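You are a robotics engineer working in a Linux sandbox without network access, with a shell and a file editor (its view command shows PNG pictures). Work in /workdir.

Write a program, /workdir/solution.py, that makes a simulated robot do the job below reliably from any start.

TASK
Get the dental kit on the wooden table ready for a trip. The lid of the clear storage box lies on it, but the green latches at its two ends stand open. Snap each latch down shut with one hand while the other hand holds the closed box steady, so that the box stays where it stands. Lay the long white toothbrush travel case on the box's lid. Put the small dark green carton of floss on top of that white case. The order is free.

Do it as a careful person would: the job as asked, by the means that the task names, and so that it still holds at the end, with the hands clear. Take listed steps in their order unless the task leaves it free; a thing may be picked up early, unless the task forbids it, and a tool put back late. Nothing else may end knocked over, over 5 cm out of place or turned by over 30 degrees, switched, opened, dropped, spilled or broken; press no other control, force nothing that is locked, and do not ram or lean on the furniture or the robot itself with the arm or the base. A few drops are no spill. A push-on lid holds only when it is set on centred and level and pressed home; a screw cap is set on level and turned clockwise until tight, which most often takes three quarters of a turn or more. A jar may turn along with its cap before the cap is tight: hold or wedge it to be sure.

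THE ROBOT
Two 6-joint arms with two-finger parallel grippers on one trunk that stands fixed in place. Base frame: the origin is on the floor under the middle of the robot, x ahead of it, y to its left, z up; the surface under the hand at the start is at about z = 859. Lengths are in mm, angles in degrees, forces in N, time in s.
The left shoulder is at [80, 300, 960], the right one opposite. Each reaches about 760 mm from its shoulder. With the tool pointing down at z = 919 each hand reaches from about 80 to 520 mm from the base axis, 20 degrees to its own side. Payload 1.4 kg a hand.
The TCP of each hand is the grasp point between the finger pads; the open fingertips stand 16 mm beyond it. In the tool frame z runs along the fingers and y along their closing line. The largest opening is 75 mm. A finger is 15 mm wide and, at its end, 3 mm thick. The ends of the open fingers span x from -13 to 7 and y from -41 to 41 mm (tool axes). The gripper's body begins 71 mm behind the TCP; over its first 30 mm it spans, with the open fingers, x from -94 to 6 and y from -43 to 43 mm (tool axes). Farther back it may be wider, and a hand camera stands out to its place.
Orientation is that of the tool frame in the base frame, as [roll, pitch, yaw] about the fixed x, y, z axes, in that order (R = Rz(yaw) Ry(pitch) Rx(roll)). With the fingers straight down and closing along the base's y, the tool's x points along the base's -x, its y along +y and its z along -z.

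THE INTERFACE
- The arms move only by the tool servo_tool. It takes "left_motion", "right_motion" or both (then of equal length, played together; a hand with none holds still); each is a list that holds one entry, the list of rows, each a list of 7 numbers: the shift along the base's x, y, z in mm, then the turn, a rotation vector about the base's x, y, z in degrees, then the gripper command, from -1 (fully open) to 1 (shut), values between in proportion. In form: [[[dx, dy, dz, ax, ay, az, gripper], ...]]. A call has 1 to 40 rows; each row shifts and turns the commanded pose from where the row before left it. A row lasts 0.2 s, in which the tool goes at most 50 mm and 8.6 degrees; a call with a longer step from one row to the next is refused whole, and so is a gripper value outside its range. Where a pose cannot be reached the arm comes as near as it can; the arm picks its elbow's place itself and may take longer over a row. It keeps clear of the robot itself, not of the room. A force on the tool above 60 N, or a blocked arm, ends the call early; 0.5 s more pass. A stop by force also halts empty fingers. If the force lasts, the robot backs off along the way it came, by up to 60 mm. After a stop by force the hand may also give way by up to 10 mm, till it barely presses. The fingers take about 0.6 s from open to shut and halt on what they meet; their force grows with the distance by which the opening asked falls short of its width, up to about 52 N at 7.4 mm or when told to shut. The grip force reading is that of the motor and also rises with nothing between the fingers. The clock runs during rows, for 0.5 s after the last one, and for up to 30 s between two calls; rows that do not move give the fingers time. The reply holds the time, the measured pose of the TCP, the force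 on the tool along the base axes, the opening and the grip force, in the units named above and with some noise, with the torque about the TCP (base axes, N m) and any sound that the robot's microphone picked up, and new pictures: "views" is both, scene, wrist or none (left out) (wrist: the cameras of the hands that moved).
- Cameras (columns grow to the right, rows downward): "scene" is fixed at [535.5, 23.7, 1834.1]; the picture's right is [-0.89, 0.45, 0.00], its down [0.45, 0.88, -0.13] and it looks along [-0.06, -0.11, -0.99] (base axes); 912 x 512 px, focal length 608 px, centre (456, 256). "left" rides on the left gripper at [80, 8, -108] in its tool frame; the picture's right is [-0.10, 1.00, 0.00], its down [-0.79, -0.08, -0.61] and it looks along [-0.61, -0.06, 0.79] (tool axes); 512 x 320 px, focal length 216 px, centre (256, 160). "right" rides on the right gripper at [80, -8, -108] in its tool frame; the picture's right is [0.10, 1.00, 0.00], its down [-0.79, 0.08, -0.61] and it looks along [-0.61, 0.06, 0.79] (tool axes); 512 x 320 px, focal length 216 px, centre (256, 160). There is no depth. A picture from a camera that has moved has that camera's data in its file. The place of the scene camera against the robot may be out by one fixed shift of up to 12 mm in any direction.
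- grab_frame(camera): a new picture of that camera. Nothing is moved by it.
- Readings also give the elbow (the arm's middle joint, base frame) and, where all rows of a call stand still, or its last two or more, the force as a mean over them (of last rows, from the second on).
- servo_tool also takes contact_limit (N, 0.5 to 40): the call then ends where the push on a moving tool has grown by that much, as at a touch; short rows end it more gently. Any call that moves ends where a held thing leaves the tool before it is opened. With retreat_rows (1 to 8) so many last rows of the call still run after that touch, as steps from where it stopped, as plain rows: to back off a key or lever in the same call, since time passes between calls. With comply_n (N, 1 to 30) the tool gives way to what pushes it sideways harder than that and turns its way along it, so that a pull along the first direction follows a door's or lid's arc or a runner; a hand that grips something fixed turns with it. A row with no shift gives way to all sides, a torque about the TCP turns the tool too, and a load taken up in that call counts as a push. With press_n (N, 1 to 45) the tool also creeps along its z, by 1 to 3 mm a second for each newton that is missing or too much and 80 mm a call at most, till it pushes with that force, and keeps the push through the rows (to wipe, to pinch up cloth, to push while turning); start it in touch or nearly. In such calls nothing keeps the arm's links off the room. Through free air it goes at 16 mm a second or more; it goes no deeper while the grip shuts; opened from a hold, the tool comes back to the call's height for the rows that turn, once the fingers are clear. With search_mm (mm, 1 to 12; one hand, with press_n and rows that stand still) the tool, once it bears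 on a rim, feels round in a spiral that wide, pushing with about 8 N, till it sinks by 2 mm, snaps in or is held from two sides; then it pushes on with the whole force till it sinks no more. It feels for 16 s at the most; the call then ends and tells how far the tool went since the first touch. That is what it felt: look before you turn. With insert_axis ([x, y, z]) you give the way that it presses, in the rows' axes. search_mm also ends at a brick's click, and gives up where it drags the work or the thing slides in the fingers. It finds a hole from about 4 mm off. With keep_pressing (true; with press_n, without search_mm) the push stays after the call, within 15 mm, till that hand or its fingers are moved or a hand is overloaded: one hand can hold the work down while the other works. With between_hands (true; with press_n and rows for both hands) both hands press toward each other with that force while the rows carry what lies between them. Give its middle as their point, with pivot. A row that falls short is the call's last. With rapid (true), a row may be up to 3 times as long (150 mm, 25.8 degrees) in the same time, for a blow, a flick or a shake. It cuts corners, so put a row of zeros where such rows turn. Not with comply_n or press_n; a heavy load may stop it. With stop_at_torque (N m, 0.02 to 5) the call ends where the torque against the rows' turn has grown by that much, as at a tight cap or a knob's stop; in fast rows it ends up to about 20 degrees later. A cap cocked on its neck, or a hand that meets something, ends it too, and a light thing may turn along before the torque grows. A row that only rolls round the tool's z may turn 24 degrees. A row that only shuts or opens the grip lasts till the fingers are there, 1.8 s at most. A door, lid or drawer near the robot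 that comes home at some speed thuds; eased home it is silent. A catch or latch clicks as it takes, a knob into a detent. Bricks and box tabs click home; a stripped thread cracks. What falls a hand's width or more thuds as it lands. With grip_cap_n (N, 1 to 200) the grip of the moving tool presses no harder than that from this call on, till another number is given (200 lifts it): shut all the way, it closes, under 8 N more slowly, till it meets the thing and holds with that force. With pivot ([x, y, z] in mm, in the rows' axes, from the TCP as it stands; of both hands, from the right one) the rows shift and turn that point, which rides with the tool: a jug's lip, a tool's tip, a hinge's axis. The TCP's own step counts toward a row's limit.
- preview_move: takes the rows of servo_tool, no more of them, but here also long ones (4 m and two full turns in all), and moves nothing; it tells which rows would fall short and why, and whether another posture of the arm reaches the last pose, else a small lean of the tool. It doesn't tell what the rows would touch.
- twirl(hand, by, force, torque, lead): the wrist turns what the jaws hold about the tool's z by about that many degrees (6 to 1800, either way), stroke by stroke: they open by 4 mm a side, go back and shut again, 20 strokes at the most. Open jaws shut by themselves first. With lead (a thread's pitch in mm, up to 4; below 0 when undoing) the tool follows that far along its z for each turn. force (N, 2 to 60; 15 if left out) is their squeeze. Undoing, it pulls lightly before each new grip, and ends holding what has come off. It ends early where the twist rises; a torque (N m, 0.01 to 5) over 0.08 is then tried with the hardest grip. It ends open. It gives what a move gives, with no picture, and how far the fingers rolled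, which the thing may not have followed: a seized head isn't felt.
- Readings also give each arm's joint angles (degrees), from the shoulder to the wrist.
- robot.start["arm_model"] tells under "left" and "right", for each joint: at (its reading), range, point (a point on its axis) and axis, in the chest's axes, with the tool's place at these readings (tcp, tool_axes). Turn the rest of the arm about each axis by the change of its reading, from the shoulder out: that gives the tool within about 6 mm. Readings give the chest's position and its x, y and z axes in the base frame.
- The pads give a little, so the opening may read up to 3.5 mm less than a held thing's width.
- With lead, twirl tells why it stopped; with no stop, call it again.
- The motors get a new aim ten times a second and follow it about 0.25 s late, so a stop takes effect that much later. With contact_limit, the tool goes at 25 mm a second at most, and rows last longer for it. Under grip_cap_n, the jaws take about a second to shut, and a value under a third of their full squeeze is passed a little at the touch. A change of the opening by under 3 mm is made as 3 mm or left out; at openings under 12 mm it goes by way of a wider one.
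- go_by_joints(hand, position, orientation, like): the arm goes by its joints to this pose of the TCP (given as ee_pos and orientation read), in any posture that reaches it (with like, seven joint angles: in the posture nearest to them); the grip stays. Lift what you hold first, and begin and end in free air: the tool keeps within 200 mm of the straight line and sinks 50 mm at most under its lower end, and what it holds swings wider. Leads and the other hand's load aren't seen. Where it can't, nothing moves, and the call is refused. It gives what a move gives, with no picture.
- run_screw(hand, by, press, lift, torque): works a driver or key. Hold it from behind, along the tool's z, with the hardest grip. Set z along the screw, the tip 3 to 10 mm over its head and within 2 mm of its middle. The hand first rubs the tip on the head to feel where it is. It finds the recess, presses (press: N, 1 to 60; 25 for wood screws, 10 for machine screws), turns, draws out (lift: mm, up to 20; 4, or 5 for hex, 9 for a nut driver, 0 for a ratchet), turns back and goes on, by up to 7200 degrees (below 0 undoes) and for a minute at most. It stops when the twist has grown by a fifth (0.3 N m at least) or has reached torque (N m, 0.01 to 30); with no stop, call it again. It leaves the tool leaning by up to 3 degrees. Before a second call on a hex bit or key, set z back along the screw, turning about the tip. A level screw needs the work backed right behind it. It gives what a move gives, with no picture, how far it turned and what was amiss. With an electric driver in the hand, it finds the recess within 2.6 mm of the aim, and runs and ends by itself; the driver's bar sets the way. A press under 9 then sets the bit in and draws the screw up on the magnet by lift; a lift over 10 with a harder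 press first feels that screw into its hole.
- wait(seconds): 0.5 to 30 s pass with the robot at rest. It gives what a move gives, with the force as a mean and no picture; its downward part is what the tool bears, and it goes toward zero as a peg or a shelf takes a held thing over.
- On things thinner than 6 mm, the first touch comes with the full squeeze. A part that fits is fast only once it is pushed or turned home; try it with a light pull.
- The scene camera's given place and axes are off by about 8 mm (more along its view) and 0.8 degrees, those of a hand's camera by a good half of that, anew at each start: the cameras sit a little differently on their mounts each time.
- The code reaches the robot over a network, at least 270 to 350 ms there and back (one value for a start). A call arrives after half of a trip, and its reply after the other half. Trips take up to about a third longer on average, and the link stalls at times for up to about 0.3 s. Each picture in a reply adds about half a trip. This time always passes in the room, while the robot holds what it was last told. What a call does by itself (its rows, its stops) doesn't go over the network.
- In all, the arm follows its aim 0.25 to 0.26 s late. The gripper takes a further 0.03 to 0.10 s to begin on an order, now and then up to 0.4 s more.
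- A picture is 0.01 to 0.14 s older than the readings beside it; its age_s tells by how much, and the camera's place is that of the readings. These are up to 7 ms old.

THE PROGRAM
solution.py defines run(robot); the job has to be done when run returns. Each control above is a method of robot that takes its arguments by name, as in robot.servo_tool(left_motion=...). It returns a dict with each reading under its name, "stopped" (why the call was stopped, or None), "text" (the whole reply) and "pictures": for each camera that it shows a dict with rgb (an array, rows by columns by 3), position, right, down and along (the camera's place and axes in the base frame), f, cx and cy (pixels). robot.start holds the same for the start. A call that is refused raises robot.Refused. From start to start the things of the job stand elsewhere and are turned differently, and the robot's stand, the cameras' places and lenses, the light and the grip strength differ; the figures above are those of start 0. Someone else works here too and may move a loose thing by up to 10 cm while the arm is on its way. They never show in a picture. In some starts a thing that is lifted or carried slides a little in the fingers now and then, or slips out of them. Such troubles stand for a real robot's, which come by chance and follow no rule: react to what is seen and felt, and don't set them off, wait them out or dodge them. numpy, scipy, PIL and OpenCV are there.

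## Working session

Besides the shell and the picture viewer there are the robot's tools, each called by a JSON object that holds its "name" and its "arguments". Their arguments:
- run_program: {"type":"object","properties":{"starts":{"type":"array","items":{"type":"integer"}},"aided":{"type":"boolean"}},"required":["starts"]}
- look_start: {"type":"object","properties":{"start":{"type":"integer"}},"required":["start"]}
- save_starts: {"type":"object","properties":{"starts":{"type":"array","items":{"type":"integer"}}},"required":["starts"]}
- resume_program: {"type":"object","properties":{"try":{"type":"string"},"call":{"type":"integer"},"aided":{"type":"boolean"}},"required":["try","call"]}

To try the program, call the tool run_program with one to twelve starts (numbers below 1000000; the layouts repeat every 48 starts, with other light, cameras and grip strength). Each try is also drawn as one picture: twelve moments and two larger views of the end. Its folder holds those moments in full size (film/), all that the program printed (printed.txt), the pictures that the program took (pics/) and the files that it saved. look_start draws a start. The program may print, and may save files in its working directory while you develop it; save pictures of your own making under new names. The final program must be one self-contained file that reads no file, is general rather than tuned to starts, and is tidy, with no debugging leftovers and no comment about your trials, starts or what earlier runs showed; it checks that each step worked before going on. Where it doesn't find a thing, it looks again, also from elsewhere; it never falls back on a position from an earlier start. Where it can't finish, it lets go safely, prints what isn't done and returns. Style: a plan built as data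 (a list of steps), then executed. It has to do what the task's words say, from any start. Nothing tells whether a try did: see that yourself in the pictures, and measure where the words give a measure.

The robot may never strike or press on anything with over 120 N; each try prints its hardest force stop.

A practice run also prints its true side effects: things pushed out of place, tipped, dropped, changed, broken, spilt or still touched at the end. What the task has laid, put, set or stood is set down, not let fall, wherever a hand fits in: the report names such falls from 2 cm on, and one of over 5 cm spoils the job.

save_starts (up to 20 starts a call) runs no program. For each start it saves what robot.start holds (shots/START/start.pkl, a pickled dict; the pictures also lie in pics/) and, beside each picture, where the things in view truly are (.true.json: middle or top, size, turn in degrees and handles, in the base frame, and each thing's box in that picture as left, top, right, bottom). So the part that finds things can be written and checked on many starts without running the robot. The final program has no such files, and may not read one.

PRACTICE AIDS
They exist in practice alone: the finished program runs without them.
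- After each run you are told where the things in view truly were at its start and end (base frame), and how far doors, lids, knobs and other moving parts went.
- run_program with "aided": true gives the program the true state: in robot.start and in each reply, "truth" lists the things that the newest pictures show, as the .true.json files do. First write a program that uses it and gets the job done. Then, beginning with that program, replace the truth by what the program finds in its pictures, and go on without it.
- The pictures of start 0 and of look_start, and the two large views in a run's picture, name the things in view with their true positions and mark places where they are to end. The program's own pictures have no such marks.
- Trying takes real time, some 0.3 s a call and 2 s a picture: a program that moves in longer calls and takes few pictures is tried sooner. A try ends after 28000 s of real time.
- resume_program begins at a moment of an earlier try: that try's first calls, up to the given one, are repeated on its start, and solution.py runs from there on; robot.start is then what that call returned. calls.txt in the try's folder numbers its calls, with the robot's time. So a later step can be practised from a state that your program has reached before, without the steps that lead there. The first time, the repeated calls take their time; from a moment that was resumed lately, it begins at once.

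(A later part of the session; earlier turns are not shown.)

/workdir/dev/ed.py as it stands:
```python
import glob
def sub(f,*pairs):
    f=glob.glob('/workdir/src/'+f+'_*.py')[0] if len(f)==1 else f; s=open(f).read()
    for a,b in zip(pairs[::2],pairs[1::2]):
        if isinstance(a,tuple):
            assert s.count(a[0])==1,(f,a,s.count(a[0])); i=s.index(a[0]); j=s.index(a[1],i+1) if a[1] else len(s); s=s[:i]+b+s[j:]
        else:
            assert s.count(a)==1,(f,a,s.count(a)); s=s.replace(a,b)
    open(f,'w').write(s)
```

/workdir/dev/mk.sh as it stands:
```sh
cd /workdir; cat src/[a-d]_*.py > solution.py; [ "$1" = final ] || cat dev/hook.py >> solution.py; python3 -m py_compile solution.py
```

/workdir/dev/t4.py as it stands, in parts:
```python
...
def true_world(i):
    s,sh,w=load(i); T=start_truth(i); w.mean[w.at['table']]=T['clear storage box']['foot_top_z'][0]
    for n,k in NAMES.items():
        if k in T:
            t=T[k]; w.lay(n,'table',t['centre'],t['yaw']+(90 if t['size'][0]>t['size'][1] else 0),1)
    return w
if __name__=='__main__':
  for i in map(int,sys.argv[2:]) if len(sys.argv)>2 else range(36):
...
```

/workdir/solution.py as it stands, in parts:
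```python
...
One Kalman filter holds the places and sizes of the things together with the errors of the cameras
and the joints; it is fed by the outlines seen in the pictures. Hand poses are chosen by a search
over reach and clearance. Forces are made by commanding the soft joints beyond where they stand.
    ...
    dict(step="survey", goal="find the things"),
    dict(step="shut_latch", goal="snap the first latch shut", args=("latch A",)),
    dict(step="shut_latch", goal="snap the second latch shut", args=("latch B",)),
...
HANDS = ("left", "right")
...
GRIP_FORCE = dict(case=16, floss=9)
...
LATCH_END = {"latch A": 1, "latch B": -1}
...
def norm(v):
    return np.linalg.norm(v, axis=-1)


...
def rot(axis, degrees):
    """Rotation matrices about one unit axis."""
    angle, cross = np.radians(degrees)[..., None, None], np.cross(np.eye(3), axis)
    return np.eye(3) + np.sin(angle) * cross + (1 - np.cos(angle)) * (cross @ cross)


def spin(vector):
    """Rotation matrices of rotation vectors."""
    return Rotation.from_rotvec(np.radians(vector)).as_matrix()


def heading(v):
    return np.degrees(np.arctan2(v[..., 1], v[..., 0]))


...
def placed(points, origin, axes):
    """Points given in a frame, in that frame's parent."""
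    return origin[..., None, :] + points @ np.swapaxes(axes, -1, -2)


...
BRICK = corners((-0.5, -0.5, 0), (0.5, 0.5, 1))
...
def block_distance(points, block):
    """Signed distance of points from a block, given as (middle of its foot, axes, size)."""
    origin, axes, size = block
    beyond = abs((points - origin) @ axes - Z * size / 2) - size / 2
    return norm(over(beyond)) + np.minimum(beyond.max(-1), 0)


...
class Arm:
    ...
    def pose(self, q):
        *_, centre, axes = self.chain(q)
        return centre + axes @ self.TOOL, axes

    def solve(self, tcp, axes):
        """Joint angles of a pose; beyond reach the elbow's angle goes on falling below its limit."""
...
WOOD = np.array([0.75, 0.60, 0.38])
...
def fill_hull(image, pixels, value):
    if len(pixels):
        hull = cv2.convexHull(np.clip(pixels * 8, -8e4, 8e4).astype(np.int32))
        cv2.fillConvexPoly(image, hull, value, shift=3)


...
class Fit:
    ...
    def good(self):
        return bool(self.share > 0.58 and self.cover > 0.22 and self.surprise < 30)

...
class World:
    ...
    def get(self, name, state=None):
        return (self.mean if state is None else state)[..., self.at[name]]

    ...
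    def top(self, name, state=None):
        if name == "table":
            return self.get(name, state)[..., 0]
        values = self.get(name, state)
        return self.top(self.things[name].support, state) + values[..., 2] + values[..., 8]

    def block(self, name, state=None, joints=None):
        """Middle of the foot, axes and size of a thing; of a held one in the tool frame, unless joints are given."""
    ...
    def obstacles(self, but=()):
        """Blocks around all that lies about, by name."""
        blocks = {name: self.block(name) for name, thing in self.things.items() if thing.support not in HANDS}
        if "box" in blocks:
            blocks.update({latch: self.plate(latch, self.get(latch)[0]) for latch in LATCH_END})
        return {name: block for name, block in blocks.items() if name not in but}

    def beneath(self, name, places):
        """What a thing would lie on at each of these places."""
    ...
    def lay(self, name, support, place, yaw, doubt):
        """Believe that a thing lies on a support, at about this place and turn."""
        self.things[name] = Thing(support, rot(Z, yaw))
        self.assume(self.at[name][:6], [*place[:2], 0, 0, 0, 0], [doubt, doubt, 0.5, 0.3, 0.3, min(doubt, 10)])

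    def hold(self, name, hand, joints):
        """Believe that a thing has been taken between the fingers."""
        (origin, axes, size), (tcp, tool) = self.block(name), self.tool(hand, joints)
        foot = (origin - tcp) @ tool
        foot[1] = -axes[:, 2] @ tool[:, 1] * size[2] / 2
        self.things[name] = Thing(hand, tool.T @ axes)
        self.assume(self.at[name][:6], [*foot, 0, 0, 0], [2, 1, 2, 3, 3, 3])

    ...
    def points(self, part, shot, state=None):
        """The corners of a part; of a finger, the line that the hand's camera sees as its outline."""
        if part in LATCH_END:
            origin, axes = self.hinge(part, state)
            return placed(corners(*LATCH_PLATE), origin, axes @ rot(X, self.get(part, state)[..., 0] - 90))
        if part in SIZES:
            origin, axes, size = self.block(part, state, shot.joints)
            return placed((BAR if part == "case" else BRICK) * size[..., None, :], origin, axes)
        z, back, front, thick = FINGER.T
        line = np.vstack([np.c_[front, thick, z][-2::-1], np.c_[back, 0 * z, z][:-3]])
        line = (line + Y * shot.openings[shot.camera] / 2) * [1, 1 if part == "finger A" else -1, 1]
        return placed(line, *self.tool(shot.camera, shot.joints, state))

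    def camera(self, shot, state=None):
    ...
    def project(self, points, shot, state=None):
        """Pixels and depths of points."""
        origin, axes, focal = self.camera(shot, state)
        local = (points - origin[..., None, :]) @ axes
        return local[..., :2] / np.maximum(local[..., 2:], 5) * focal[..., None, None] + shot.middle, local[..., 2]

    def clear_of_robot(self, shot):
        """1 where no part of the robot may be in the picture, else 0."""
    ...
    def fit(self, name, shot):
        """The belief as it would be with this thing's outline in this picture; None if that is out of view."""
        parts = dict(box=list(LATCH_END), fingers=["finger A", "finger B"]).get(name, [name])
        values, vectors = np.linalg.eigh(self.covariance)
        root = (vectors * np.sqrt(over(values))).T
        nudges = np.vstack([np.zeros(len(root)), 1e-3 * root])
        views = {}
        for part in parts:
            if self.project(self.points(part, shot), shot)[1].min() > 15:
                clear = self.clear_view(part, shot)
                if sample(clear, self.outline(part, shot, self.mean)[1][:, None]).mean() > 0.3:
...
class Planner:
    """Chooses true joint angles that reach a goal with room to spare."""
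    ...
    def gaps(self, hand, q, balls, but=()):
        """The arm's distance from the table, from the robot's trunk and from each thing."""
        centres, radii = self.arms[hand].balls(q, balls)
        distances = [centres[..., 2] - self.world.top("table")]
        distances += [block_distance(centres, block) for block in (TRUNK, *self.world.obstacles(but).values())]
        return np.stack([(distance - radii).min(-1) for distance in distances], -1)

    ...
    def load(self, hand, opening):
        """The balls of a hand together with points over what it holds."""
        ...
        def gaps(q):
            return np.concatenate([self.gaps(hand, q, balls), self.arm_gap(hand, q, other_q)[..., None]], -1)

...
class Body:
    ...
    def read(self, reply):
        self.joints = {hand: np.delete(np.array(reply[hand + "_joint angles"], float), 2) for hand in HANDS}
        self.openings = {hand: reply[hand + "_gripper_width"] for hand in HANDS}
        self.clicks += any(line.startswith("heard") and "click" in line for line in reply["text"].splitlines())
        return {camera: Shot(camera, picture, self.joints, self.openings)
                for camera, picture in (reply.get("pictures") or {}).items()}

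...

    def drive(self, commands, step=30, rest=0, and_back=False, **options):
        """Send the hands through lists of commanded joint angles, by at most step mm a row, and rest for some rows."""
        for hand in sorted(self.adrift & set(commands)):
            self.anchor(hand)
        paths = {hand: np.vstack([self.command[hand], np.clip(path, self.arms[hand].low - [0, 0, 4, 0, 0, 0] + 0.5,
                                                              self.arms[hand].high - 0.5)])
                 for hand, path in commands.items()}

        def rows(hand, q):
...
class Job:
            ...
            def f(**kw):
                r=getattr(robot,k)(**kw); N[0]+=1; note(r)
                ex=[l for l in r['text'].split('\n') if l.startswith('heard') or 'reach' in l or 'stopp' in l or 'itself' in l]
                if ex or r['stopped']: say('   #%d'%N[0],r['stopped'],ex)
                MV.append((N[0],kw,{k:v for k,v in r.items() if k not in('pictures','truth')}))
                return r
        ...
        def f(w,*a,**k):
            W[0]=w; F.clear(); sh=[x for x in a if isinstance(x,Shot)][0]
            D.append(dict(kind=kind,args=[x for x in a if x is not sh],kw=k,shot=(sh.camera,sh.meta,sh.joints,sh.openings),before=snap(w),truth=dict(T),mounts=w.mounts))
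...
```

{"name": "run_program", "arguments": {"starts": [9,13,26,11,3,6], "aided": true}}

```text
start 9: the program crashed; ended at 0 s after 0 calls; force stops 0; side effects: none; picture: runs/013_start9/film.png
truly, at the start (base frame, mm): clear storage box middle [516.0, 36.0, 892.0], turned -123.0 degrees; clear box front latch middle [400.0, 117.0, 939.0], turned to 90.0 degrees (shut 0.0, open 90.0); clear box back latch middle [638.0, -36.0, 939.0], turned to 90.0 degrees (shut 0.0, open 90.0); toothbrush travel case middle [494.0, -182.0, 873.0], turned 72.0 degrees; clear box lid middle [516.0, 36.0, 932.0], turned -123.0 degrees; mint floss pack middle [579.0, 294.0, 866.0], turned 3.0 degrees; throat lozenges pack middle [564.0, 248.0, 877.0], turned 179.0 degrees; guest towel middle [593.0, -449.0, 857.0], its own corners [[340.0, -286.0, 857.0], [327.0, -577.0, 860.0], [829.0, -603.0, 857.0], [842.0, -311.0, 858.0]], 100% lying open; whitening strips box middle [449.0, 61.0, 876.0], turned -123.0 degrees; toothbrush middle [542.0, 55.0, 899.0], turned -123.0 degrees; floss picks box middle [549.0, 14.0, 876.0], turned -123.0 degrees; battery tester button middle [733.0, -165.0, 877.0], slid to -0.0 (shut 0.0, open 2.0); rechargeable battery middle [732.0, 155.0, 867.0], turned -95.0 degrees; cotton scarf middle [617.0, 600.0, 857.0], its own corners [[369.0, 860.0, 857.0], [364.0, 363.0, 859.0], [863.0, 345.0, 857.0], [868.0, 842.0, 858.0]], 100% lying open; rechargeable battery middle [731.0, 124.0, 867.0], turned -91.0 degrees; battery tester middle [750.0, -153.0, 868.0], turned -99.0 degrees
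truly, at the end (base frame, mm): clear storage box middle [516.0, 36.0, 892.0], turned -123.0 degrees; clear box front latch middle [400.0, 117.0, 939.0], turned to 90.0 degrees (shut 0.0, open 90.0); clear box back latch middle [638.0, -36.0, 939.0], turned to 90.0 degrees (shut 0.0, open 90.0); toothbrush travel case middle [494.0, -182.0, 873.0], turned 72.0 degrees; clear box lid middle [516.0, 36.0, 932.0], turned -123.0 degrees; mint floss pack middle [579.0, 294.0, 866.0], turned 3.0 degrees; throat lozenges pack middle [564.0, 248.0, 877.0], turned 179.0 degrees; guest towel middle [593.0, -449.0, 857.0], its own corners [[340.0, -286.0, 857.0], [327.0, -577.0, 860.0], [829.0, -603.0, 857.0], [842.0, -311.0, 858.0]], 100% lying open; whitening strips box middle [449.0, 61.0, 876.0], turned -123.0 degrees; toothbrush middle [542.0, 55.0, 899.0], turned -123.0 degrees; floss picks box middle [549.0, 14.0, 876.0], turned -123.0 degrees; battery tester button middle [733.0, -165.0, 877.0], slid to -0.0 (shut 0.0, open 2.0); rechargeable battery middle [732.0, 155.0, 867.0], turned -95.0 degrees; cotton scarf middle [617.0, 600.0, 857.0], its own corners [[369.0, 860.0, 857.0], [364.0, 363.0, 859.0], [863.0, 345.0, 857.0], [868.0, 842.0, 858.0]], 100% lying open; rechargeable battery middle [731.0, 124.0, 867.0], turned -91.0 degrees; battery tester middle [750.0, -153.0, 868.0], turned -99.0 degrees
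truly, parts that move: clear box front latch turns from 0 (shut) to 90 (open) degrees: 90 at the start, 90 to 90 on the way, 90 at the end; clear box back latch turns from 0 (shut) to 90 (open) degrees: 90 at the start, 90 to 90 on the way, 90 at the end; battery tester button slides from 0 (shut) to 2 (open) mm: -0 at the start, -0 to -0 on the way, -0 at the end
Traceback (most recent call last):
  File "solution.py", line 1317, in run
    try: _run(Proxy())
         ~~~~^^^^^^^^^
  File "solution.py", line 1251, in run
    job = Job(robot)
  File "solution.py", line 984, in __init__
    self.body = Body(robot)
                ~~~~^^^^^^^
  File "solution.py", line 1288, in g
    r=f(s,*a,**k)
  File "solution.py", line 882, in __init__
    self.world.observe(shots[hand])
    ~~~~~~~~~~~~~~~~~~^^^^^^^^^^^^^
  File "solution.py", line 1288, in g
    r=f(s,*a,**k)
  File "solution.py", line 591, in observe
    self.confirm("fingers", shot)
    ~~~~~~~~~~~~^^^^^^^^^^^^^^^^^
  File "solution.py", line 581, in confirm
    if not fit.good() or self.things[name].support not in (*HANDS, self.beneath(name, self.get(name, fit.mean)[:3])):
                         ~~~~~~~~~~~^^^^^^
KeyError: 'fingers'

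start 13: the program crashed; ended at 0 s after 0 calls; force stops 0; side effects: none; picture: runs/013_start13/film.png
truly, at the start (base frame, mm): clear storage box middle [501.0, -56.0, 902.0], turned 100.0 degrees; clear box front latch middle [642.0, -37.0, 949.0], turned to 90.0 degrees (shut 0.0, open 90.0); clear box back latch middle [362.0, -85.0, 949.0], turned to 90.0 degrees (shut 0.0, open 90.0); toothbrush travel case middle [535.0, -270.0, 883.0], turned -103.0 degrees; clear box lid middle [501.0, -56.0, 942.0], turned 100.0 degrees; mint floss pack middle [535.0, 159.0, 876.0], turned 104.0 degrees; throat lozenges pack middle [564.0, 209.0, 887.0], turned 174.0 degrees; toothbrush middle [494.0, -88.0, 909.0], turned 100.0 degrees; floss picks box middle [462.0, -63.0, 886.0], turned 100.0 degrees; guest towel middle [565.0, -534.0, 867.0], its own corners [[327.0, -350.0, 867.0], [289.0, -639.0, 870.0], [786.0, -708.0, 867.0], [825.0, -419.0, 868.0]], 100% lying open; cotton scarf middle [681.0, 509.0, 867.0], its own corners [[456.0, 789.0, 867.0], [408.0, 295.0, 869.0], [904.0, 233.0, 867.0], [952.0, 727.0, 868.0]], 100% lying open; whitening strips box middle [568.0, -30.0, 886.0], turned 100.0 degrees; battery tester button middle [729.0, -264.0, 887.0], slid to -0.0 (shut 0.0, open 2.0); rechargeable battery middle [756.0, 55.0, 877.0], turned -100.0 degrees; battery tester middle [747.0, -253.0, 878.0], turned -104.0 degrees; rechargeable battery middle [753.0, 24.0, 877.0], turned -96.0 degrees
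truly, at the end (base frame, mm): clear storage box middle [501.0, -56.0, 902.0], turned 100.0 degrees; clear box front latch middle [642.0, -37.0, 949.0], turned to 90.0 degrees (shut 0.0, open 90.0); clear box back latch middle [362.0, -85.0, 949.0], turned to 90.0 degrees (shut 0.0, open 90.0); toothbrush travel case middle [535.0, -270.0, 883.0], turned -103.0 degrees; clear box lid middle [501.0, -56.0, 942.0], turned 100.0 degrees; mint floss pack middle [535.0, 159.0, 876.0], turned 104.0 degrees; throat lozenges pack middle [564.0, 209.0, 887.0], turned 174.0 degrees; toothbrush middle [494.0, -88.0, 909.0], turned 100.0 degrees; floss picks box middle [462.0, -63.0, 886.0], turned 100.0 degrees; guest towel middle [565.0, -534.0, 867.0], its own corners [[327.0, -350.0, 867.0], [289.0, -639.0, 870.0], [786.0, -708.0, 867.0], [825.0, -419.0, 868.0]], 100% lying open; cotton scarf middle [681.0, 509.0, 867.0], its own corners [[456.0, 789.0, 867.0], [408.0, 295.0, 869.0], [904.0, 233.0, 867.0], [952.0, 727.0, 868.0]], 100% lying open; whitening strips box middle [568.0, -30.0, 886.0], turned 100.0 degrees; battery tester button middle [729.0, -264.0, 887.0], slid to -0.0 (shut 0.0, open 2.0); rechargeable battery middle [756.0, 55.0, 877.0], turned -100.0 degrees; battery tester middle [747.0, -253.0, 878.0], turned -104.0 degrees; rechargeable battery middle [753.0, 24.0, 877.0], turned -96.0 degrees
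truly, parts that move: clear box front latch turns from 0 (shut) to 90 (open) degrees: 90 at the start, 90 to 90 on the way, 90 at the end; clear box back latch turns from 0 (shut) to 90 (open) degrees: 90 at the start, 90 to 90 on the way, 90 at the end; battery tester button slides from 0 (shut) to 2 (open) mm: -0 at the start, -0 to -0 on the way, -0 at the end
Traceback (most recent call last):
  File "solution.py", line 1317, in run
    try: _run(Proxy())
         ~~~~^^^^^^^^^
  File "solution.py", line 1251, in run
    job = Job(robot)
  File "solution.py", line 984, in __init__
    self.body = Body(robot)
                ~~~~^^^^^^^
  File "solution.py", line 1288, in g
    r=f(s,*a,**k)
  File "solution.py", line 882, in __init__
    self.world.observe(shots[hand])
    ~~~~~~~~~~~~~~~~~~^^^^^^^^^^^^^
  File "solution.py", line 1288, in g
    r=f(s,*a,**k)
  File "solution.py", line 591, in observe
    self.confirm("fingers", shot)
    ~~~~~~~~~~~~^^^^^^^^^^^^^^^^^
  File "solution.py", line 581, in confirm
    if not fit.good() or self.things[name].support not in (*HANDS, self.beneath(name, self.get(name, fit.mean)[:3])):
                         ~~~~~~~~~~~^^^^^^
KeyError: 'fingers'

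start 26: the program crashed; ended at 0 s after 0 calls; force stops 0; side effects: none; picture: runs/013_start26/film.png
truly, at the start (base frame, mm): clear storage box middle [546.0, 24.0, 892.0], turned 97.0 degrees; clear box front latch middle [687.0, 36.0, 939.0], turned to 90.0 degrees (shut 0.0, open 90.0); clear box back latch middle [406.0, 2.0, 939.0], turned to 90.0 degrees (shut 0.0, open 90.0); toothbrush travel case middle [459.0, -179.0, 873.0], turned 129.0 degrees; clear box lid middle [546.0, 24.0, 933.0], turned 97.0 degrees; mint floss pack middle [627.0, 249.0, 867.0], turned -115.0 degrees; throat lozenges pack middle [631.0, 168.0, 879.0], turned 176.0 degrees; floss picks box middle [506.0, 19.0, 876.0], turned 97.0 degrees; whitening strips box middle [613.0, 47.0, 876.0], turned 97.0 degrees; toothbrush middle [537.0, -7.0, 900.0], turned 97.0 degrees; guest towel middle [627.0, -493.0, 858.0], its own corners [[383.0, -318.0, 858.0], [355.0, -608.0, 860.0], [855.0, -659.0, 858.0], [882.0, -369.0, 859.0]], 100% lying open; cotton scarf middle [704.0, 553.0, 858.0], its own corners [[469.0, 825.0, 858.0], [439.0, 330.0, 859.0], [937.0, 286.0, 858.0], [967.0, 781.0, 858.0]], 100% lying open; rechargeable battery middle [796.0, 102.0, 868.0], turned -98.0 degrees
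truly, at the end (base frame, mm): clear storage box middle [546.0, 24.0, 892.0], turned 97.0 degrees; clear box front latch middle [687.0, 36.0, 939.0], turned to 90.0 degrees (shut 0.0, open 90.0); clear box back latch middle [406.0, 2.0, 939.0], turned to 90.0 degrees (shut 0.0, open 90.0); toothbrush travel case middle [459.0, -179.0, 873.0], turned 129.0 degrees; clear box lid middle [546.0, 24.0, 933.0], turned 97.0 degrees; mint floss pack middle [627.0, 249.0, 867.0], turned -115.0 degrees; throat lozenges pack middle [631.0, 168.0, 879.0], turned 176.0 degrees; floss picks box middle [506.0, 19.0, 876.0], turned 97.0 degrees; whitening strips box middle [613.0, 47.0, 876.0], turned 97.0 degrees; toothbrush middle [537.0, -7.0, 900.0], turned 97.0 degrees; guest towel middle [627.0, -493.0, 858.0], its own corners [[383.0, -318.0, 858.0], [355.0, -608.0, 860.0], [855.0, -659.0, 858.0], [882.0, -369.0, 859.0]], 100% lying open; cotton scarf middle [704.0, 553.0, 858.0], its own corners [[469.0, 825.0, 858.0], [439.0, 330.0, 859.0], [937.0, 286.0, 858.0], [967.0, 781.0, 858.0]], 100% lying open; rechargeable battery middle [796.0, 102.0, 868.0], turned -98.0 degrees
truly, parts that move: clear box front latch turns from 0 (shut) to 90 (open) degrees: 90 at the start, 90 to 90 on the way, 90 at the end; clear box back latch turns from 0 (shut) to 90 (open) degrees: 90 at the start, 90 to 90 on the way, 90 at the end
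Traceback (most recent call last):
  File "solution.py", line 1317, in run
    try: _run(Proxy())
         ~~~~^^^^^^^^^
  File "solution.py", line 1251, in run
    job = Job(robot)
  File "solution.py", line 984, in __init__
    self.body = Body(robot)
                ~~~~^^^^^^^
  File "solution.py", line 1288, in g
    r=f(s,*a,**k)
  File "solution.py", line 882, in __init__
    self.world.observe(shots[hand])
    ~~~~~~~~~~~~~~~~~~^^^^^^^^^^^^^
  File "solution.py", line 1288, in g
    r=f(s,*a,**k)
  File "solution.py", line 591, in observe
    self.confirm("fingers", shot)
    ~~~~~~~~~~~~^^^^^^^^^^^^^^^^^
  File "solution.py", line 581, in confirm
    if not fit.good() or self.things[name].support not in (*HANDS, self.beneath(name, self.get(name, fit.mean)[:3])):
                         ~~~~~~~~~~~^^^^^^
KeyError: 'fingers'

start 11: the program crashed; ended at 0 s after 0 calls; force stops 0; side effects: none; picture: runs/013_start11/film.png
truly, at the start (base frame, mm): clear storage box middle [523.0, -49.0, 885.0], turned -100.0 degrees; clear box front latch middle [384.0, -19.0, 932.0], turned to 90.0 degrees (shut 0.0, open 90.0); clear box back latch middle [663.0, -70.0, 932.0], turned to 90.0 degrees (shut 0.0, open 90.0); toothbrush travel case middle [573.0, -217.0, 866.0], turned 101.0 degrees; clear box lid middle [523.0, -49.0, 926.0], turned -100.0 degrees; mint floss pack middle [475.0, 166.0, 860.0], turned -115.0 degrees; throat lozenges pack middle [569.0, 205.0, 870.0], turned 179.0 degrees; whitening strips box middle [451.0, -51.0, 869.0], turned -100.0 degrees; floss picks box middle [562.0, -56.0, 869.0], turned -100.0 degrees; toothbrush middle [540.0, -22.0, 893.0], turned -100.0 degrees; cotton scarf middle [656.0, 515.0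, 851.0], its own corners [[404.0, 771.0, 851.0], [406.0, 275.0, 853.0], [906.0, 263.0, 851.0], [904.0, 760.0, 851.0]], 100% lying open; guest towel middle [647.0, -534.0, 851.0], its own corners [[391.0, -375.0, 851.0], [383.0, -666.0, 854.0], [884.0, -685.0, 851.0], [893.0, -394.0, 852.0]], 100% lying open; battery tester button middle [783.0, -249.0, 870.0], slid to -0.0 (shut 0.0, open 2.0); battery tester middle [800.0, -236.0, 861.0], turned -99.0 degrees; rechargeable battery middle [775.0, -84.0, 861.0], turned -87.0 degrees; rechargeable battery middle [777.0, 71.0, 861.0], turned -95.0 degrees
truly, at the end (base frame, mm): clear storage box middle [523.0, -49.0, 885.0], turned -100.0 degrees; clear box front latch middle [384.0, -19.0, 932.0], turned to 90.0 degrees (shut 0.0, open 90.0); clear box back latch middle [663.0, -70.0, 932.0], turned to 90.0 degrees (shut 0.0, open 90.0); toothbrush travel case middle [573.0, -217.0, 866.0], turned 101.0 degrees; clear box lid middle [523.0, -49.0, 926.0], turned -100.0 degrees; mint floss pack middle [475.0, 166.0, 860.0], turned -115.0 degrees; throat lozenges pack middle [569.0, 205.0, 870.0], turned 179.0 degrees; whitening strips box middle [451.0, -51.0, 869.0], turned -100.0 degrees; floss picks box middle [562.0, -56.0, 869.0], turned -100.0 degrees; toothbrush middle [540.0, -22.0, 893.0], turned -100.0 degrees; cotton scarf middle [656.0, 515.0, 851.0], its own corners [[404.0, 771.0, 851.0], [406.0, 275.0, 853.0], [906.0, 263.0, 851.0], [904.0, 760.0, 851.0]], 100% lying open; guest towel middle [647.0, -534.0, 851.0], its own corners [[391.0, -375.0, 851.0], [383.0, -666.0, 854.0], [884.0, -685.0, 851.0], [893.0, -394.0, 852.0]], 100% lying open; battery tester button middle [783.0, -249.0, 870.0],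 slid to -0.0 (shut 0.0, open 2.0); battery tester middle [800.0, -236.0, 861.0], turned -99.0 degrees; rechargeable battery middle [775.0, -84.0, 861.0], turned -87.0 degrees; rechargeable battery middle [777.0, 71.0, 861.0], turned -95.0 degrees
truly, parts that move: clear box front latch turns from 0 (shut) to 90 (open) degrees: 90 at the start, 90 to 90 on the way, 90 at the end; clear box back latch turns from 0 (shut) to 90 (open) degrees: 90 at the start, 90 to 90 on the way, 90 at the end; battery tester button slides from 0 (shut) to 2 (open) mm: -0 at the start, -0 to -0 on the way, -0 at the end
Traceback (most recent call last):
  File "solution.py", line 1317, in run
    try: _run(Proxy())
         ~~~~^^^^^^^^^
  File "solution.py", line 1251, in run
    job = Job(robot)
  File "solution.py", line 984, in __init__
    self.body = Body(robot)
                ~~~~^^^^^^^
  File "solution.py", line 1288, in g
    r=f(s,*a,**k)
  File "solution.py", line 882, in __init__
    self.world.observe(shots[hand])
    ~~~~~~~~~~~~~~~~~~^^^^^^^^^^^^^
  File "solution.py", line 1288, in g
    r=f(s,*a,**k)
  File "solution.py", line 591, in observe
    self.confirm("fingers", shot)
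    ~~~~~~~~~~~~^^^^^^^^^^^^^^^^^
  File "solution.py", line 581, in confirm
    if not fit.good() or self.things[name].support not in (*HANDS, self.beneath(name, self.get(name, fit.mean)[:3])):
                         ~~~~~~~~~~~^^^^^^
KeyError: 'fingers'

start 3: the program crashed; ended at 0 s after 0 calls; force stops 0; side effects: none; picture: runs/013_start3/film.png
truly, at the start (base frame, mm): clear storage box middle [566.0, 60.0, 896.0], turned 139.0 degrees; clear box front latch middle [663.0, 164.0, 943.0], turned to 90.0 degrees (shut 0.0, open 90.0); clear box back latch middle [477.0, -50.0, 943.0], turned to 90.0 degrees (shut 0.0, open 90.0); toothbrush travel case middle [469.0, -220.0, 878.0], turned -133.0 degrees; clear box lid middle [566.0, 60.0, 937.0], turned 139.0 degrees; mint floss pack middle [501.0, 273.0, 870.0], turned -23.0 degrees; throat lozenges pack middle [601.0, 239.0, 882.0], turned 175.0 degrees; whitening strips box middle [601.0, 123.0, 880.0], turned 139.0 degrees; guest towel middle [628.0, -505.0, 861.0], its own corners [[385.0, -327.0, 862.0], [355.0, -617.0, 864.0], [854.0, -673.0, 862.0], [884.0, -383.0, 862.0]], 100% lying open; floss picks box middle [540.0, 30.0, 880.0], turned 139.0 degrees; toothbrush middle [581.0, 31.0, 903.0], turned 139.0 degrees; cotton scarf middle [715.0, 541.0, 861.0], its own corners [[483.0, 815.0, 862.0], [448.0, 319.0, 863.0], [945.0, 271.0, 862.0], [980.0, 766.0, 862.0]], 100% lying open; battery tester middle [802.0, -219.0, 872.0], turned -103.0 degrees
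truly, at the end (base frame, mm): clear storage box middle [566.0, 60.0, 896.0], turned 139.0 degrees; clear box front latch middle [663.0, 164.0, 943.0], turned to 90.0 degrees (shut 0.0, open 90.0); clear box back latch middle [477.0, -50.0, 943.0], turned to 90.0 degrees (shut 0.0, open 90.0); toothbrush travel case middle [469.0, -220.0, 878.0], turned -133.0 degrees; clear box lid middle [566.0, 60.0, 937.0], turned 139.0 degrees; mint floss pack middle [501.0, 273.0, 870.0], turned -23.0 degrees; throat lozenges pack middle [601.0, 239.0, 882.0], turned 175.0 degrees; whitening strips box middle [601.0, 123.0, 880.0], turned 139.0 degrees; guest towel middle [628.0, -505.0, 861.0], its own corners [[385.0, -327.0, 862.0], [355.0, -617.0, 864.0], [854.0, -673.0, 862.0], [884.0, -383.0, 862.0]], 100% lying open; floss picks box middle [540.0, 30.0, 880.0], turned 139.0 degrees; toothbrush middle [581.0, 31.0, 903.0], turned 139.0 degrees; cotton scarf middle [715.0, 541.0, 861.0], its own corners [[483.0, 815.0, 862.0], [448.0, 319.0, 863.0], [945.0, 271.0, 862.0], [980.0, 766.0, 862.0]], 100% lying open; battery tester middle [802.0, -219.0, 872.0], turned -103.0 degrees
truly, parts that move: clear box front latch turns from 0 (shut) to 90 (open) degrees: 90 at the start, 90 to 90 on the way, 90 at the end; clear box back latch turns from 0 (shut) to 90 (open) degrees: 90 at the start, 90 to 90 on the way, 90 at the end
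Traceback (most recent call last):
  File "solution.py", line 1317, in run
    try: _run(Proxy())
         ~~~~^^^^^^^^^
  File "solution.py", line 1251, in run
    job = Job(robot)
  File "solution.py", line 984, in __init__
    self.body = Body(robot)
                ~~~~^^^^^^^
  File "solution.py", line 1288, in g
    r=f(s,*a,**k)
  File "solution.py", line 882, in __init__
    self.world.observe(shots[hand])
    ~~~~~~~~~~~~~~~~~~^^^^^^^^^^^^^
  File "solution.py", line 1288, in g
    r=f(s,*a,**k)
  File "solution.py", line 591, in observe
    self.confirm("fingers", shot)
    ~~~~~~~~~~~~^^^^^^^^^^^^^^^^^
  File "solution.py", line 581, in confirm
    if not fit.good() or self.things[name].support not in (*HANDS, self.beneath(name, self.get(name, fit.mean)[:3])):
                         ~~~~~~~~~~~^^^^^^
KeyError: 'fingers'

start 6: the program crashed; ended at 0 s after 0 calls; force stops 0; side effects: none; picture: runs/013_start6/film.png
truly, at the start (base frame, mm): clear storage box middle [572.0, -86.0, 886.0], turned 139.0 degrees; clear box front latch middle [669.0, 17.0, 933.0], turned to 90.0 degrees (shut 0.0, open 90.0); clear box back latch middle [483.0, -197.0, 933.0], turned to 90.0 degrees (shut 0.0, open 90.0); toothbrush travel case middle [619.0, -279.0, 867.0], turned -86.0 degrees; clear box lid middle [572.0, -86.0, 927.0], turned 139.0 degrees; mint floss pack middle [497.0, 195.0, 860.0], turned 161.0 degrees; floss picks box middle [546.0, -117.0, 870.0], turned 139.0 degrees; toothbrush middle [587.0, -115.0, 893.0], turned 139.0 degrees; throat lozenges pack middle [640.0, 149.0, 871.0], turned -177.0 degrees; cotton scarf middle [665.0, 504.0, 851.0], its own corners [[398.0, 744.0, 852.0], [431.0, 248.0, 853.0], [930.0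, 268.0, 852.0], [897.0, 764.0, 852.0]], 100% lying open; whitening strips box middle [607.0, -24.0, 870.0], turned 139.0 degrees; guest towel middle [723.0, -544.0, 851.0], its own corners [[458.0, -401.0, 852.0], [467.0, -692.0, 854.0], [969.0, -679.0, 852.0], [960.0, -388.0, 852.0]], 100% lying open; battery tester button middle [840.0, -250.0, 871.0], slid to -0.0 (shut 0.0, open 2.0)
truly, at the end (base frame, mm): clear storage box middle [572.0, -86.0, 886.0], turned 139.0 degrees; clear box front latch middle [669.0, 17.0, 933.0], turned to 90.0 degrees (shut 0.0, open 90.0); clear box back latch middle [483.0, -197.0, 933.0], turned to 90.0 degrees (shut 0.0, open 90.0); toothbrush travel case middle [619.0, -279.0, 867.0], turned -86.0 degrees; clear box lid middle [572.0, -86.0, 927.0], turned 139.0 degrees; mint floss pack middle [497.0, 195.0, 860.0], turned 161.0 degrees; floss picks box middle [546.0, -117.0, 870.0], turned 139.0 degrees; toothbrush middle [587.0, -115.0, 893.0], turned 139.0 degrees; throat lozenges pack middle [640.0, 149.0, 871.0], turned -177.0 degrees; cotton scarf middle [665.0, 504.0, 851.0], its own corners [[398.0, 744.0, 852.0], [431.0, 248.0, 853.0], [930.0, 268.0, 852.0], [897.0, 764.0, 852.0]], 100% lying open; whitening strips box middle [607.0, -24.0, 870.0], turned 139.0 degrees; guest towel middle [723.0, -544.0, 851.0], its own corners [[458.0, -401.0, 852.0], [467.0, -692.0, 854.0], [969.0, -679.0, 852.0], [960.0, -388.0, 852.0]], 100% lying open; battery tester button middle [840.0, -250.0, 871.0], slid to -0.0 (shut 0.0, open 2.0)
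truly, parts that move: clear box front latch turns from 0 (shut) to 90 (open) degrees: 90 at the start, 90 to 90 on the way, 90 at the end; clear box back latch turns from 0 (shut) to 90 (open) degrees: 90 at the start, 90 to 90 on the way, 90 at the end; battery tester button slides from 0 (shut) to 2 (open) mm: -0 at the start, -0 to -0 on the way, -0 at the end
Traceback (most recent call last):
  File "solution.py", line 1317, in run
    try: _run(Proxy())
         ~~~~^^^^^^^^^
  File "solution.py", line 1251, in run
    job = Job(robot)
  File "solution.py", line 984, in __init__
    self.body = Body(robot)
                ~~~~^^^^^^^
  File "solution.py", line 1288, in g
    r=f(s,*a,**k)
  File "solution.py", line 882, in __init__
    self.world.observe(shots[hand])
    ~~~~~~~~~~~~~~~~~~^^^^^^^^^^^^^
  File "solution.py", line 1288, in g
    r=f(s,*a,**k)
  File "solution.py", line 591, in observe
    self.confirm("fingers", shot)
    ~~~~~~~~~~~~^^^^^^^^^^^^^^^^^
  File "solution.py", line 581, in confirm
    if not fit.good() or self.things[name].support not in (*HANDS, self.beneath(name, self.get(name, fit.mean)[:3])):
                         ~~~~~~~~~~~^^^^^^
KeyError: 'fingers'
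```

```bash
cd /workdir/dev && python3 - <<'E'
from ed import sub
sub('b',('''        if not fit:
            return None
''','''        self.mean, self.covariance = fit.mean, fit.covariance
        return True'''),'''        if not (fit and fit.good()):
            return fit and False
        if name in self.obstacles() and self.things[name].support != self.beneath(name, self.get(name, fit.mean)[:3]):
            return False
''')
E
cat > mock.py <<'E'
"""mock.py START[:events] ...   events: m(ove) s(lip out) b(locked) n(o click at first) d(eaf) t(ipped)"""
import sys,os,inspect,copy,pickle,time
os.environ['OMP_NUM_THREADS']=os.environ['OPENBLAS_NUM_THREADS']='1'
from t4 import *
COL=dict(case=(.9,.89,.85),floss=(.08,.5,.2),lozenges=(.75,.1,.06),tester=(.8,.6,.08))
class Mock:
    class Refused(Exception): pass
    def __init__(s,i,ev):
        st,sh,_=load(i); s.w=true_world(i); s.ev=list(ev); s.rng=np.random.default_rng(i); s.t=0; s.hits=set()
        s.q=dict(sh['left'].joints); s.cmd={h:s.w.arms[h].pose(s.q[h]) for h in HANDS}; s.open=dict.fromkeys(HANDS,75.); s.pics=st['pictures']; s.sh=sh
        s.start={**st,**s.reply(list(sh))}
    def reply(s,cams=(),text='',stopped=None):
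        r=dict(text=text,stopped=stopped,t=s.t,pictures={c:s.render(c) for c in cams})
        for h in HANDS: r.update({h+'_joint angles':np.insert(s.q[h],2,0).round(1).tolist(),h+'_gripper_width':s.open[h],h+'_force':[0,0,0]})
        return r
    def render(s,c):
        w=s.w; sh=copy.copy(s.sh[c]); sh.joints,sh.openings=dict(s.q),dict(s.open); im=np.zeros(sh.tones.shape,np.float32)+WOOD.astype(np.float32)
        eye=w.camera(sh)[0]; parts=[]
        for p in [*w.things,*LATCH_END]:
            pts=w.points(p,sh); sup=w.things[p].support if p in w.things else 'box'
            parts.append((dict(table=0,box=1e3,case=2e3).get(sup,3e3)+500*(p=='case' and sup=='box')-norm(pts.mean(0)-eye),pts,COL.get(p,(.5,.43,.28) if p=='box' else (.45,.55,.15))))
        for _,pts,col in sorted(parts,key=lambda x:x[0]):
            px,d=w.project(pts,sh)
            if d.min()>5: fill_hull(im,px,col)
        if c in HANDS:
            for f in('finger A','finger B'): fill_hull(im,w.project(w.points(f,sh),sh)[0],(.1,.1,.1))
        else: im[cv2.dilate(w.clear_of_robot(sh),np.ones((9,9)))==0]=.15
        return dict(s.pics[c],rgb=np.clip(im*255+s.rng.normal(size=im.shape)*2,0,255).astype(np.uint8))
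    def settle(s,n,o,yaw):
        s.w.things.pop(n); s.w.lay(n,str(s.w.beneath(n,o)),o,yaw,1)
    def free_spot(s,n,o,r):
        for k in range(999):
            p=o+np.r_[s.rng.uniform(-r-k*.3,r+k*.3,2),0]; y=s.rng.uniform(0,180); sz=s.w.get(n)[6:]
            pts=placed(np.vstack([BRICK*sz*[1,f,1] for f in(.2,.6,1)]),np.r_[p[:2],s.w.top('table')],rot(Z,y))
            if all(block_distance(pts,b).min()>6 for b in s.w.obstacles((n,)).values()): return p,y
    def event(s,e,p):
        if e in s.ev and s.rng.random()<p: s.ev.remove(e); return True
    def go_by_joints(s,hand,position,orientation,like):
        s.cmd[hand]=np.array(position),Rotation.from_euler('xyz',orientation,degrees=True).as_matrix(); s.q[hand]=s.w.arms[hand].solve(*s.cmd[hand]); return s.reply()
    def servo_tool(s,views=None,grip_cap_n=None,**kw):
        w=s.w; fr={f.function:f.frame for f in inspect.stack(0)}; text=''; hands=[h for h in HANDS if h+'_motion' in kw]; assert len(hands)==len(kw); P=Planner(w)
        for h in hands:
            rows=np.array(kw[h+'_motion'][0]); arm=w.arms[h]; s.t+=(len(rows)*.2+.9)/len(hands)
            assert 1<=len(rows)<=40 and norm(rows[:,:3]).max()<=50 and norm(rows[:,3:6]).max()<=8.6 and abs(rows[:,6]).max()<=1,rows
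            held=next((n for n,t in w.things.items() if t.support==h),None)
            for row in rows:
                s.cmd[h]=s.cmd[h][0]+row[:3],spin(row[3:6])@s.cmd[h][1]
                if 'press' not in fr and norm(arm.pose(s.q[h])[0]-s.cmd[h][0])<norm(row[:3])+8:
                    s.q[h]=arm.solve(*s.cmd[h])
                    if not('follow' in fr and not fr['follow'].f_locals['free']):
                        g=P.gaps(h,s.q[h],P.load(h,s.open[h])); s.hits|={(h[0],n,[k for k in('rise','travel','follow','drive') if k in fr][0]) for n,x in zip(['table','trunk',*w.obstacles()],g) if x<-5 and n not in LATCH_END}
                if held and norm(row[:3])>9 and s.event('s',.15):
                    o,A,_=w.block(held,None,s.q); s.settle(held,*((o,heading(A[:,0])+20) if w.beneath(held,o)!='table' else s.free_spot(held,o,15))); s.open[h]=0
                    if s.event('t',1): w.mean[w.at[held][[6,8]]]=w.mean[w.at[held][[8,6]]]
                    print('  slip',held,w.things[held].support); held=None
                if norm(row[:3])>9 and s.event('b',.01): s.cmd[h]=arm.pose(s.q[h]+1); print('  block',[k for k in fr if k in('put','shut_latch','survey','press')],held); return s.reply(stopped='blocked')
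            aim=(1-rows[-1,6])*37.5
            if held and aim>s.open[h]:
                o,A,_=w.block(held,None,s.q); s.settle(held,o,heading(A[:,0])); held=None
            if not held:
                s.open[h]=aim
                for n in GRIP_FORCE:
                    o,A,sz=w.block(n); p,R=arm.pose(s.q[h])
                    if aim<1 and block_distance(p,(o,A,sz))<8 and grip_cap_n: w.hold(n,h,s.q); s.open[h]=sz[abs(A.T@R[:,1]).argmax()]
                    elif w.things[n].support=='table' and 60<norm(p-o)<130 and s.event('m',.3): s.settle(n,*s.free_spot(n,o,70)); print('  move',n,w.block(n)[0]-o)
        if 'press' in fr and fr['drive'].f_locals['and_back']:
            assert len(fr['drive'].f_locals['marks'])<=41; s.np=getattr(s,'np',0)+1
            l=fr['shut_latch'].f_locals['latch']; w.mean[w.at[l]]=10
            if 'd' not in s.ev and s.np>(5 if 'n' in s.ev else 1): text='heard: click'; w.mean[w.at[l]]=0
        return s.reply({None:[],'scene':['scene'],'wrist':hands}[views],text)
for a in sys.argv[1:]:
    i,_,ev=a.partition(':'); os.makedirs('/tmp/mock/'+a,exist_ok=True); os.chdir('/tmp/mock/'+a); print('==',a); t=time.time()
    G={'__name__':'__main__'}; exec(compile(open('/workdir/solution.py').read(),'/workdir/solution.py','exec'),G); m=Mock(int(i),ev); G['run'](m); w=m.w
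    print(' ',[float(w.get(l)[0]) for l in LATCH_END],*[(w.things[n].support,((w.block(n)[0]-w.block(b)[0])@w.block(b)[1])[:2].round()) for n,b in(('case','box'),('floss','case'))],m.hits or '','t%.0f cpu%.0f'%(m.t,time.time()-t),*[l[7:].strip()[:60] for l in open('log.txt') if l.startswith('TROUBLE')][:6],sep=' | ',flush=True)
E
sh mk.sh; (python3 mock.py 9 0:ms 5:bb > /tmp/a.txt 2>&1 &  python3 mock.py 26:n 3:sst 7:d > /tmp/b.txt 2>&1; wait); tail -n 14 /tmp/a.txt /tmp/b.txt | cut -c1-500
```

```text
Still running in the background as job /tmp/bash_jobs.1000/0f2413331fb3 (pid 3276).
```

```bash
tail -n 14 /tmp/a.txt /tmp/b.txt | cut -c1-500; for d in /tmp/mock/*; do echo $d; tail -n 2 $d/log.txt | cut -c1-150; done; top -bn1 | head -12
```

```text
==> /tmp/a.txt <==
== 9
Not done: lay the toothbrush case on the lid (the case is not seen where it was)
Not done: put the floss on the case (the case is not in its place)
Not done: take the hands clear and check the result (the case is not on the box)
  | [0.0, 0.0] | ('box', array([ 7., 25.])) | ('table', array([279.,  33.])) | {('r', 'box', 'drive'), ('r', 'box', 'follow'), ('r', 'case', 'follow'), ('r', 'box', 'travel'), ('l', 'floss', 'drive'), ('l', 'box', 'follow'), ('r', 'case', 'travel')} | t632 cpu116 | the box is not seen where it was #35 | the box is not seen where it was #47 | the box is not seen where it was #59 | the floss is not squarely between the fingers #95 | the case is not in its place #100 | the case is not in its place 
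== 0:ms
  move floss [-66.5  59.1   0. ]
  slip case box
Not done: lay the toothbrush case on the lid (the case is not seen where it was)
Not done: put the floss on the case (the case is not in its place)
Not done: take the hands clear and check the result (the case is not on the box)
  | [0.0, 0.0] | ('box', array([-8., 21.])) | ('table', array([ 269., -252.])) | {('r', 'box', 'drive'), ('r', 'box', 'follow'), ('r', 'box', 'travel')} | t345 cpu84 | the box is not seen where it was #35 | the case is not squarely between the fingers #68 | the case is not seen where it was #79 | the case is not seen where it was #89 | the case is not in its place #93 | the case is not in its place #95

==> /tmp/b.txt <==
== 26:n
  | [0.0, 0.0] | ('box', array([0., 6.])) | ('case', array([-0.,  5.])) | {('r', 'box', 'follow')} | t267 cpu32 | the latch has not clicked #33
== 3:sst
  slip case table
  slip case box
  | [0.0, 0.0] | ('box', array([-23.,  67.])) | ('case', array([-0.,  1.])) | {('r', 'box', 'follow'), ('l', 'box', 'follow'), ('r', 'case', 'drive'), ('r', 'case', 'rise')} | t211 cpu30 | the case is not squarely between the fingers #56 | the case is not squarely between the fingers #72
== 7:d
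Not done: snap the first latch shut (the latch does not click)
Not done: snap the second latch shut (the latch does not click)
  | [10.0, 10.0] | ('box', array([3., 3.])) | ('case', array([ 0., -2.])) | {('l', 'box', 'follow'), ('r', 'box', 'follow')} | t707 cpu62 | the latch has not clicked #33 | the latch has not clicked #57 | the latch has not clicked #81 | the latch has not clicked #105 | the latch has not clicked #129 | the latch has not clicked #153
/tmp/mock/0:ms
make_safe () #166 cpu 199
END #167 cpu 199
/tmp/mock/26:n
   41 observe #110 scene [['case', 'floss']]  bo 100/92/0 lo 100/99/0 fl 100/98/0 fl 100/98/0 ca 100/98/0 ca 100/99/0 
END #110 cpu 32
/tmp/mock/3:sst
   39 observe #97 scene [['case', 'floss']]  bo 100/98/0 lo 100/100/0 fl 100/99/0 fl 100/99/0 ca 100/99/0 ca 100/99/0 
END #97 cpu 62
/tmp/mock/5:bb
   1193 find #808 right ['floss'] [0. 0. 0.] False
   1194 find #808 right ['case'] [0. 0. 0.] False
/tmp/mock/7:d
   68 observe #266 scene [['case', 'floss']]  bo 100/98/0 lo 100/100/0 te 100/100/0 fl 100/99/0 fl 100/99/0 ca 100/99/0 ca 100/100/0 
END #266 cpu 124
/tmp/mock/9
make_safe () #297 cpu 115
END #299 cpu 115
top - 04:06:20 up  1:39,  0 users,  load average: 1.00, 1.05, 0.88
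Tasks: 84 total, 2 running, 82 sleep, 0 d-sleep, 0 stopped, 0 zombie
%Cpu(s): 50.0 us,  0.0 sy,  0.0 ni, 47.6 id,  2.4 wa,  0.0 hi,  0.0 si,  0.0 st 
MiB Mem :   3984.7 total,   2996.8 free,    791.5 used,    417.5 buff/cache     
MiB Swap:      0.0 total,      0.0 free,      0.0 used.   3193.2 avail Mem 

  PID USER      PR  NI    VIRT    RES    SHR S  %CPU  %MEM     TIME+ COMMAND
 3285 agent     20   0  906564 533800  51476 R 104.2  13.1   9:51.66 python3.13
    1 root      10 -10   65564  13492  10044 S   0.0   0.3   0:17.11 process_a+
    2 root      20   0       0      0      0 S   0.0   0.0   0:00.00 kthreadd
    3 root      20   0       0      0      0 S   0.0   0.0   0:00.00 pool_work+
    4 root       0 -20       0      0      0 I   0.0   0.0   0:00.00 kworker/R+
```

```bash
pkill -f mock.py; cd /workdir/dev; tr -s ' ' < /tmp/mock/9/log.txt | grep -v plan | sed -n 14,30p | cut -c1-150; tr -s ' ' < /tmp/mock/5:bb/log.txt | grep -v plan | sed -n 3,18p | cut -c1-120
```

```text
 11 observe #14 right [['case']] [-0.4 -0.2 0.2] fi 88/96/0 bo 100/98/0 ca 100/100/0 ca 100/99/0 
shut_latch ('latch A',) #15 cpu 5
 12 observe #19 right [['box']] [ 1. -0.7 0.4] bo 100/99/0 bo 100/99/0 
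 13 observe #21 left [] [ 0.1 0.1 -0.1] 
 go left #22 err [-0.1 0.1 -0.2] F [0 0 0]
 go right #25 err [ 0.2 0.4 -0.5] F [0 0 0]
 14 observe #26 right [['box']] [ 0.2 -0.1 0.7] bo 100/99/0 bo 100/100/0 
 go right #27 err [0.5 0.1 0.7] F [0 0 0]
 #29 None ['heard: click']
shut_latch ('latch B',) #31 cpu 10
 15 observe #35 right [['box']] [-0.3 0.4 -0.4] bo!32/34/1 bo!34/32/1 
 16 find #35 right ['box'] [0. 0. 0.] False
TROUBLE the box is not seen where it was #35
make_safe () #35 cpu 15
search (['box', 'lozenges', 'floss', 'case', 'tester'],) #38 cpu 15
 17 observe #41 scene [['box', 'lozenges', 'floss', 'case', 'tester']] bo!36/42/0 bo!37/42/0 lo 100/99/0 lo 100/99/0 fl 100/99/0 fl 100/99/0 ca 100/99
 18 find #41 scene ['box'] bo 64/77/3 bo 67/80/0 False
survey () #0 cpu 199
search (['box', 'lozenges', 'floss', 'case', 'tester'],) #2 cpu 199
 2 observe #5 scene [['box', 'lozenges', 'floss', 'case', 'tester']] 
 3 find #5 scene ['box'] bo 100/99/1 bo 65/63/1 True
 4 find #5 scene ['lozenges'] lo 100/99/0 True
 5 find #5 scene ['floss'] fl 100/99/0 True
 6 find #5 scene ['case'] ca 100/100/1 ca 100/100/1 True
 7 find #5 scene ['tester'] False
 8 observe #7 left [['floss']] [ 0.9 -0.6 -6. ] fi 87/94/0 bo 100/99/0 lo 100/99/0 fl 100/99/0 fl 100/99/0 
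 9 find #7 left ['tester'] [0. 0. 0.] False
 10 observe #9 left [['floss']] [0.7 0.2 0.5] fi 88/94/0 bo 100/99/0 lo 100/99/0 fl 100/99/0 fl 100/99/0 
 11 find #9 left ['tester'] [0. 0. 0.] False
 12 observe #12 right [['case']] [ 1.2 1.6 -3.4] fi 88/95/0 bo 100/99/0 ca 100/100/0 ca 100/99/0 
 13 find #12 right ['tester'] [0. 0. 0.] False
 14 observe #14 right [['case']] [-0.8 -1.1 1.4] fi 88/95/0 bo 100/100/0 ca 100/100/0 ca 100/100/0 
 15 find #14 right ['tester'] [0. 0. 0.] False
```

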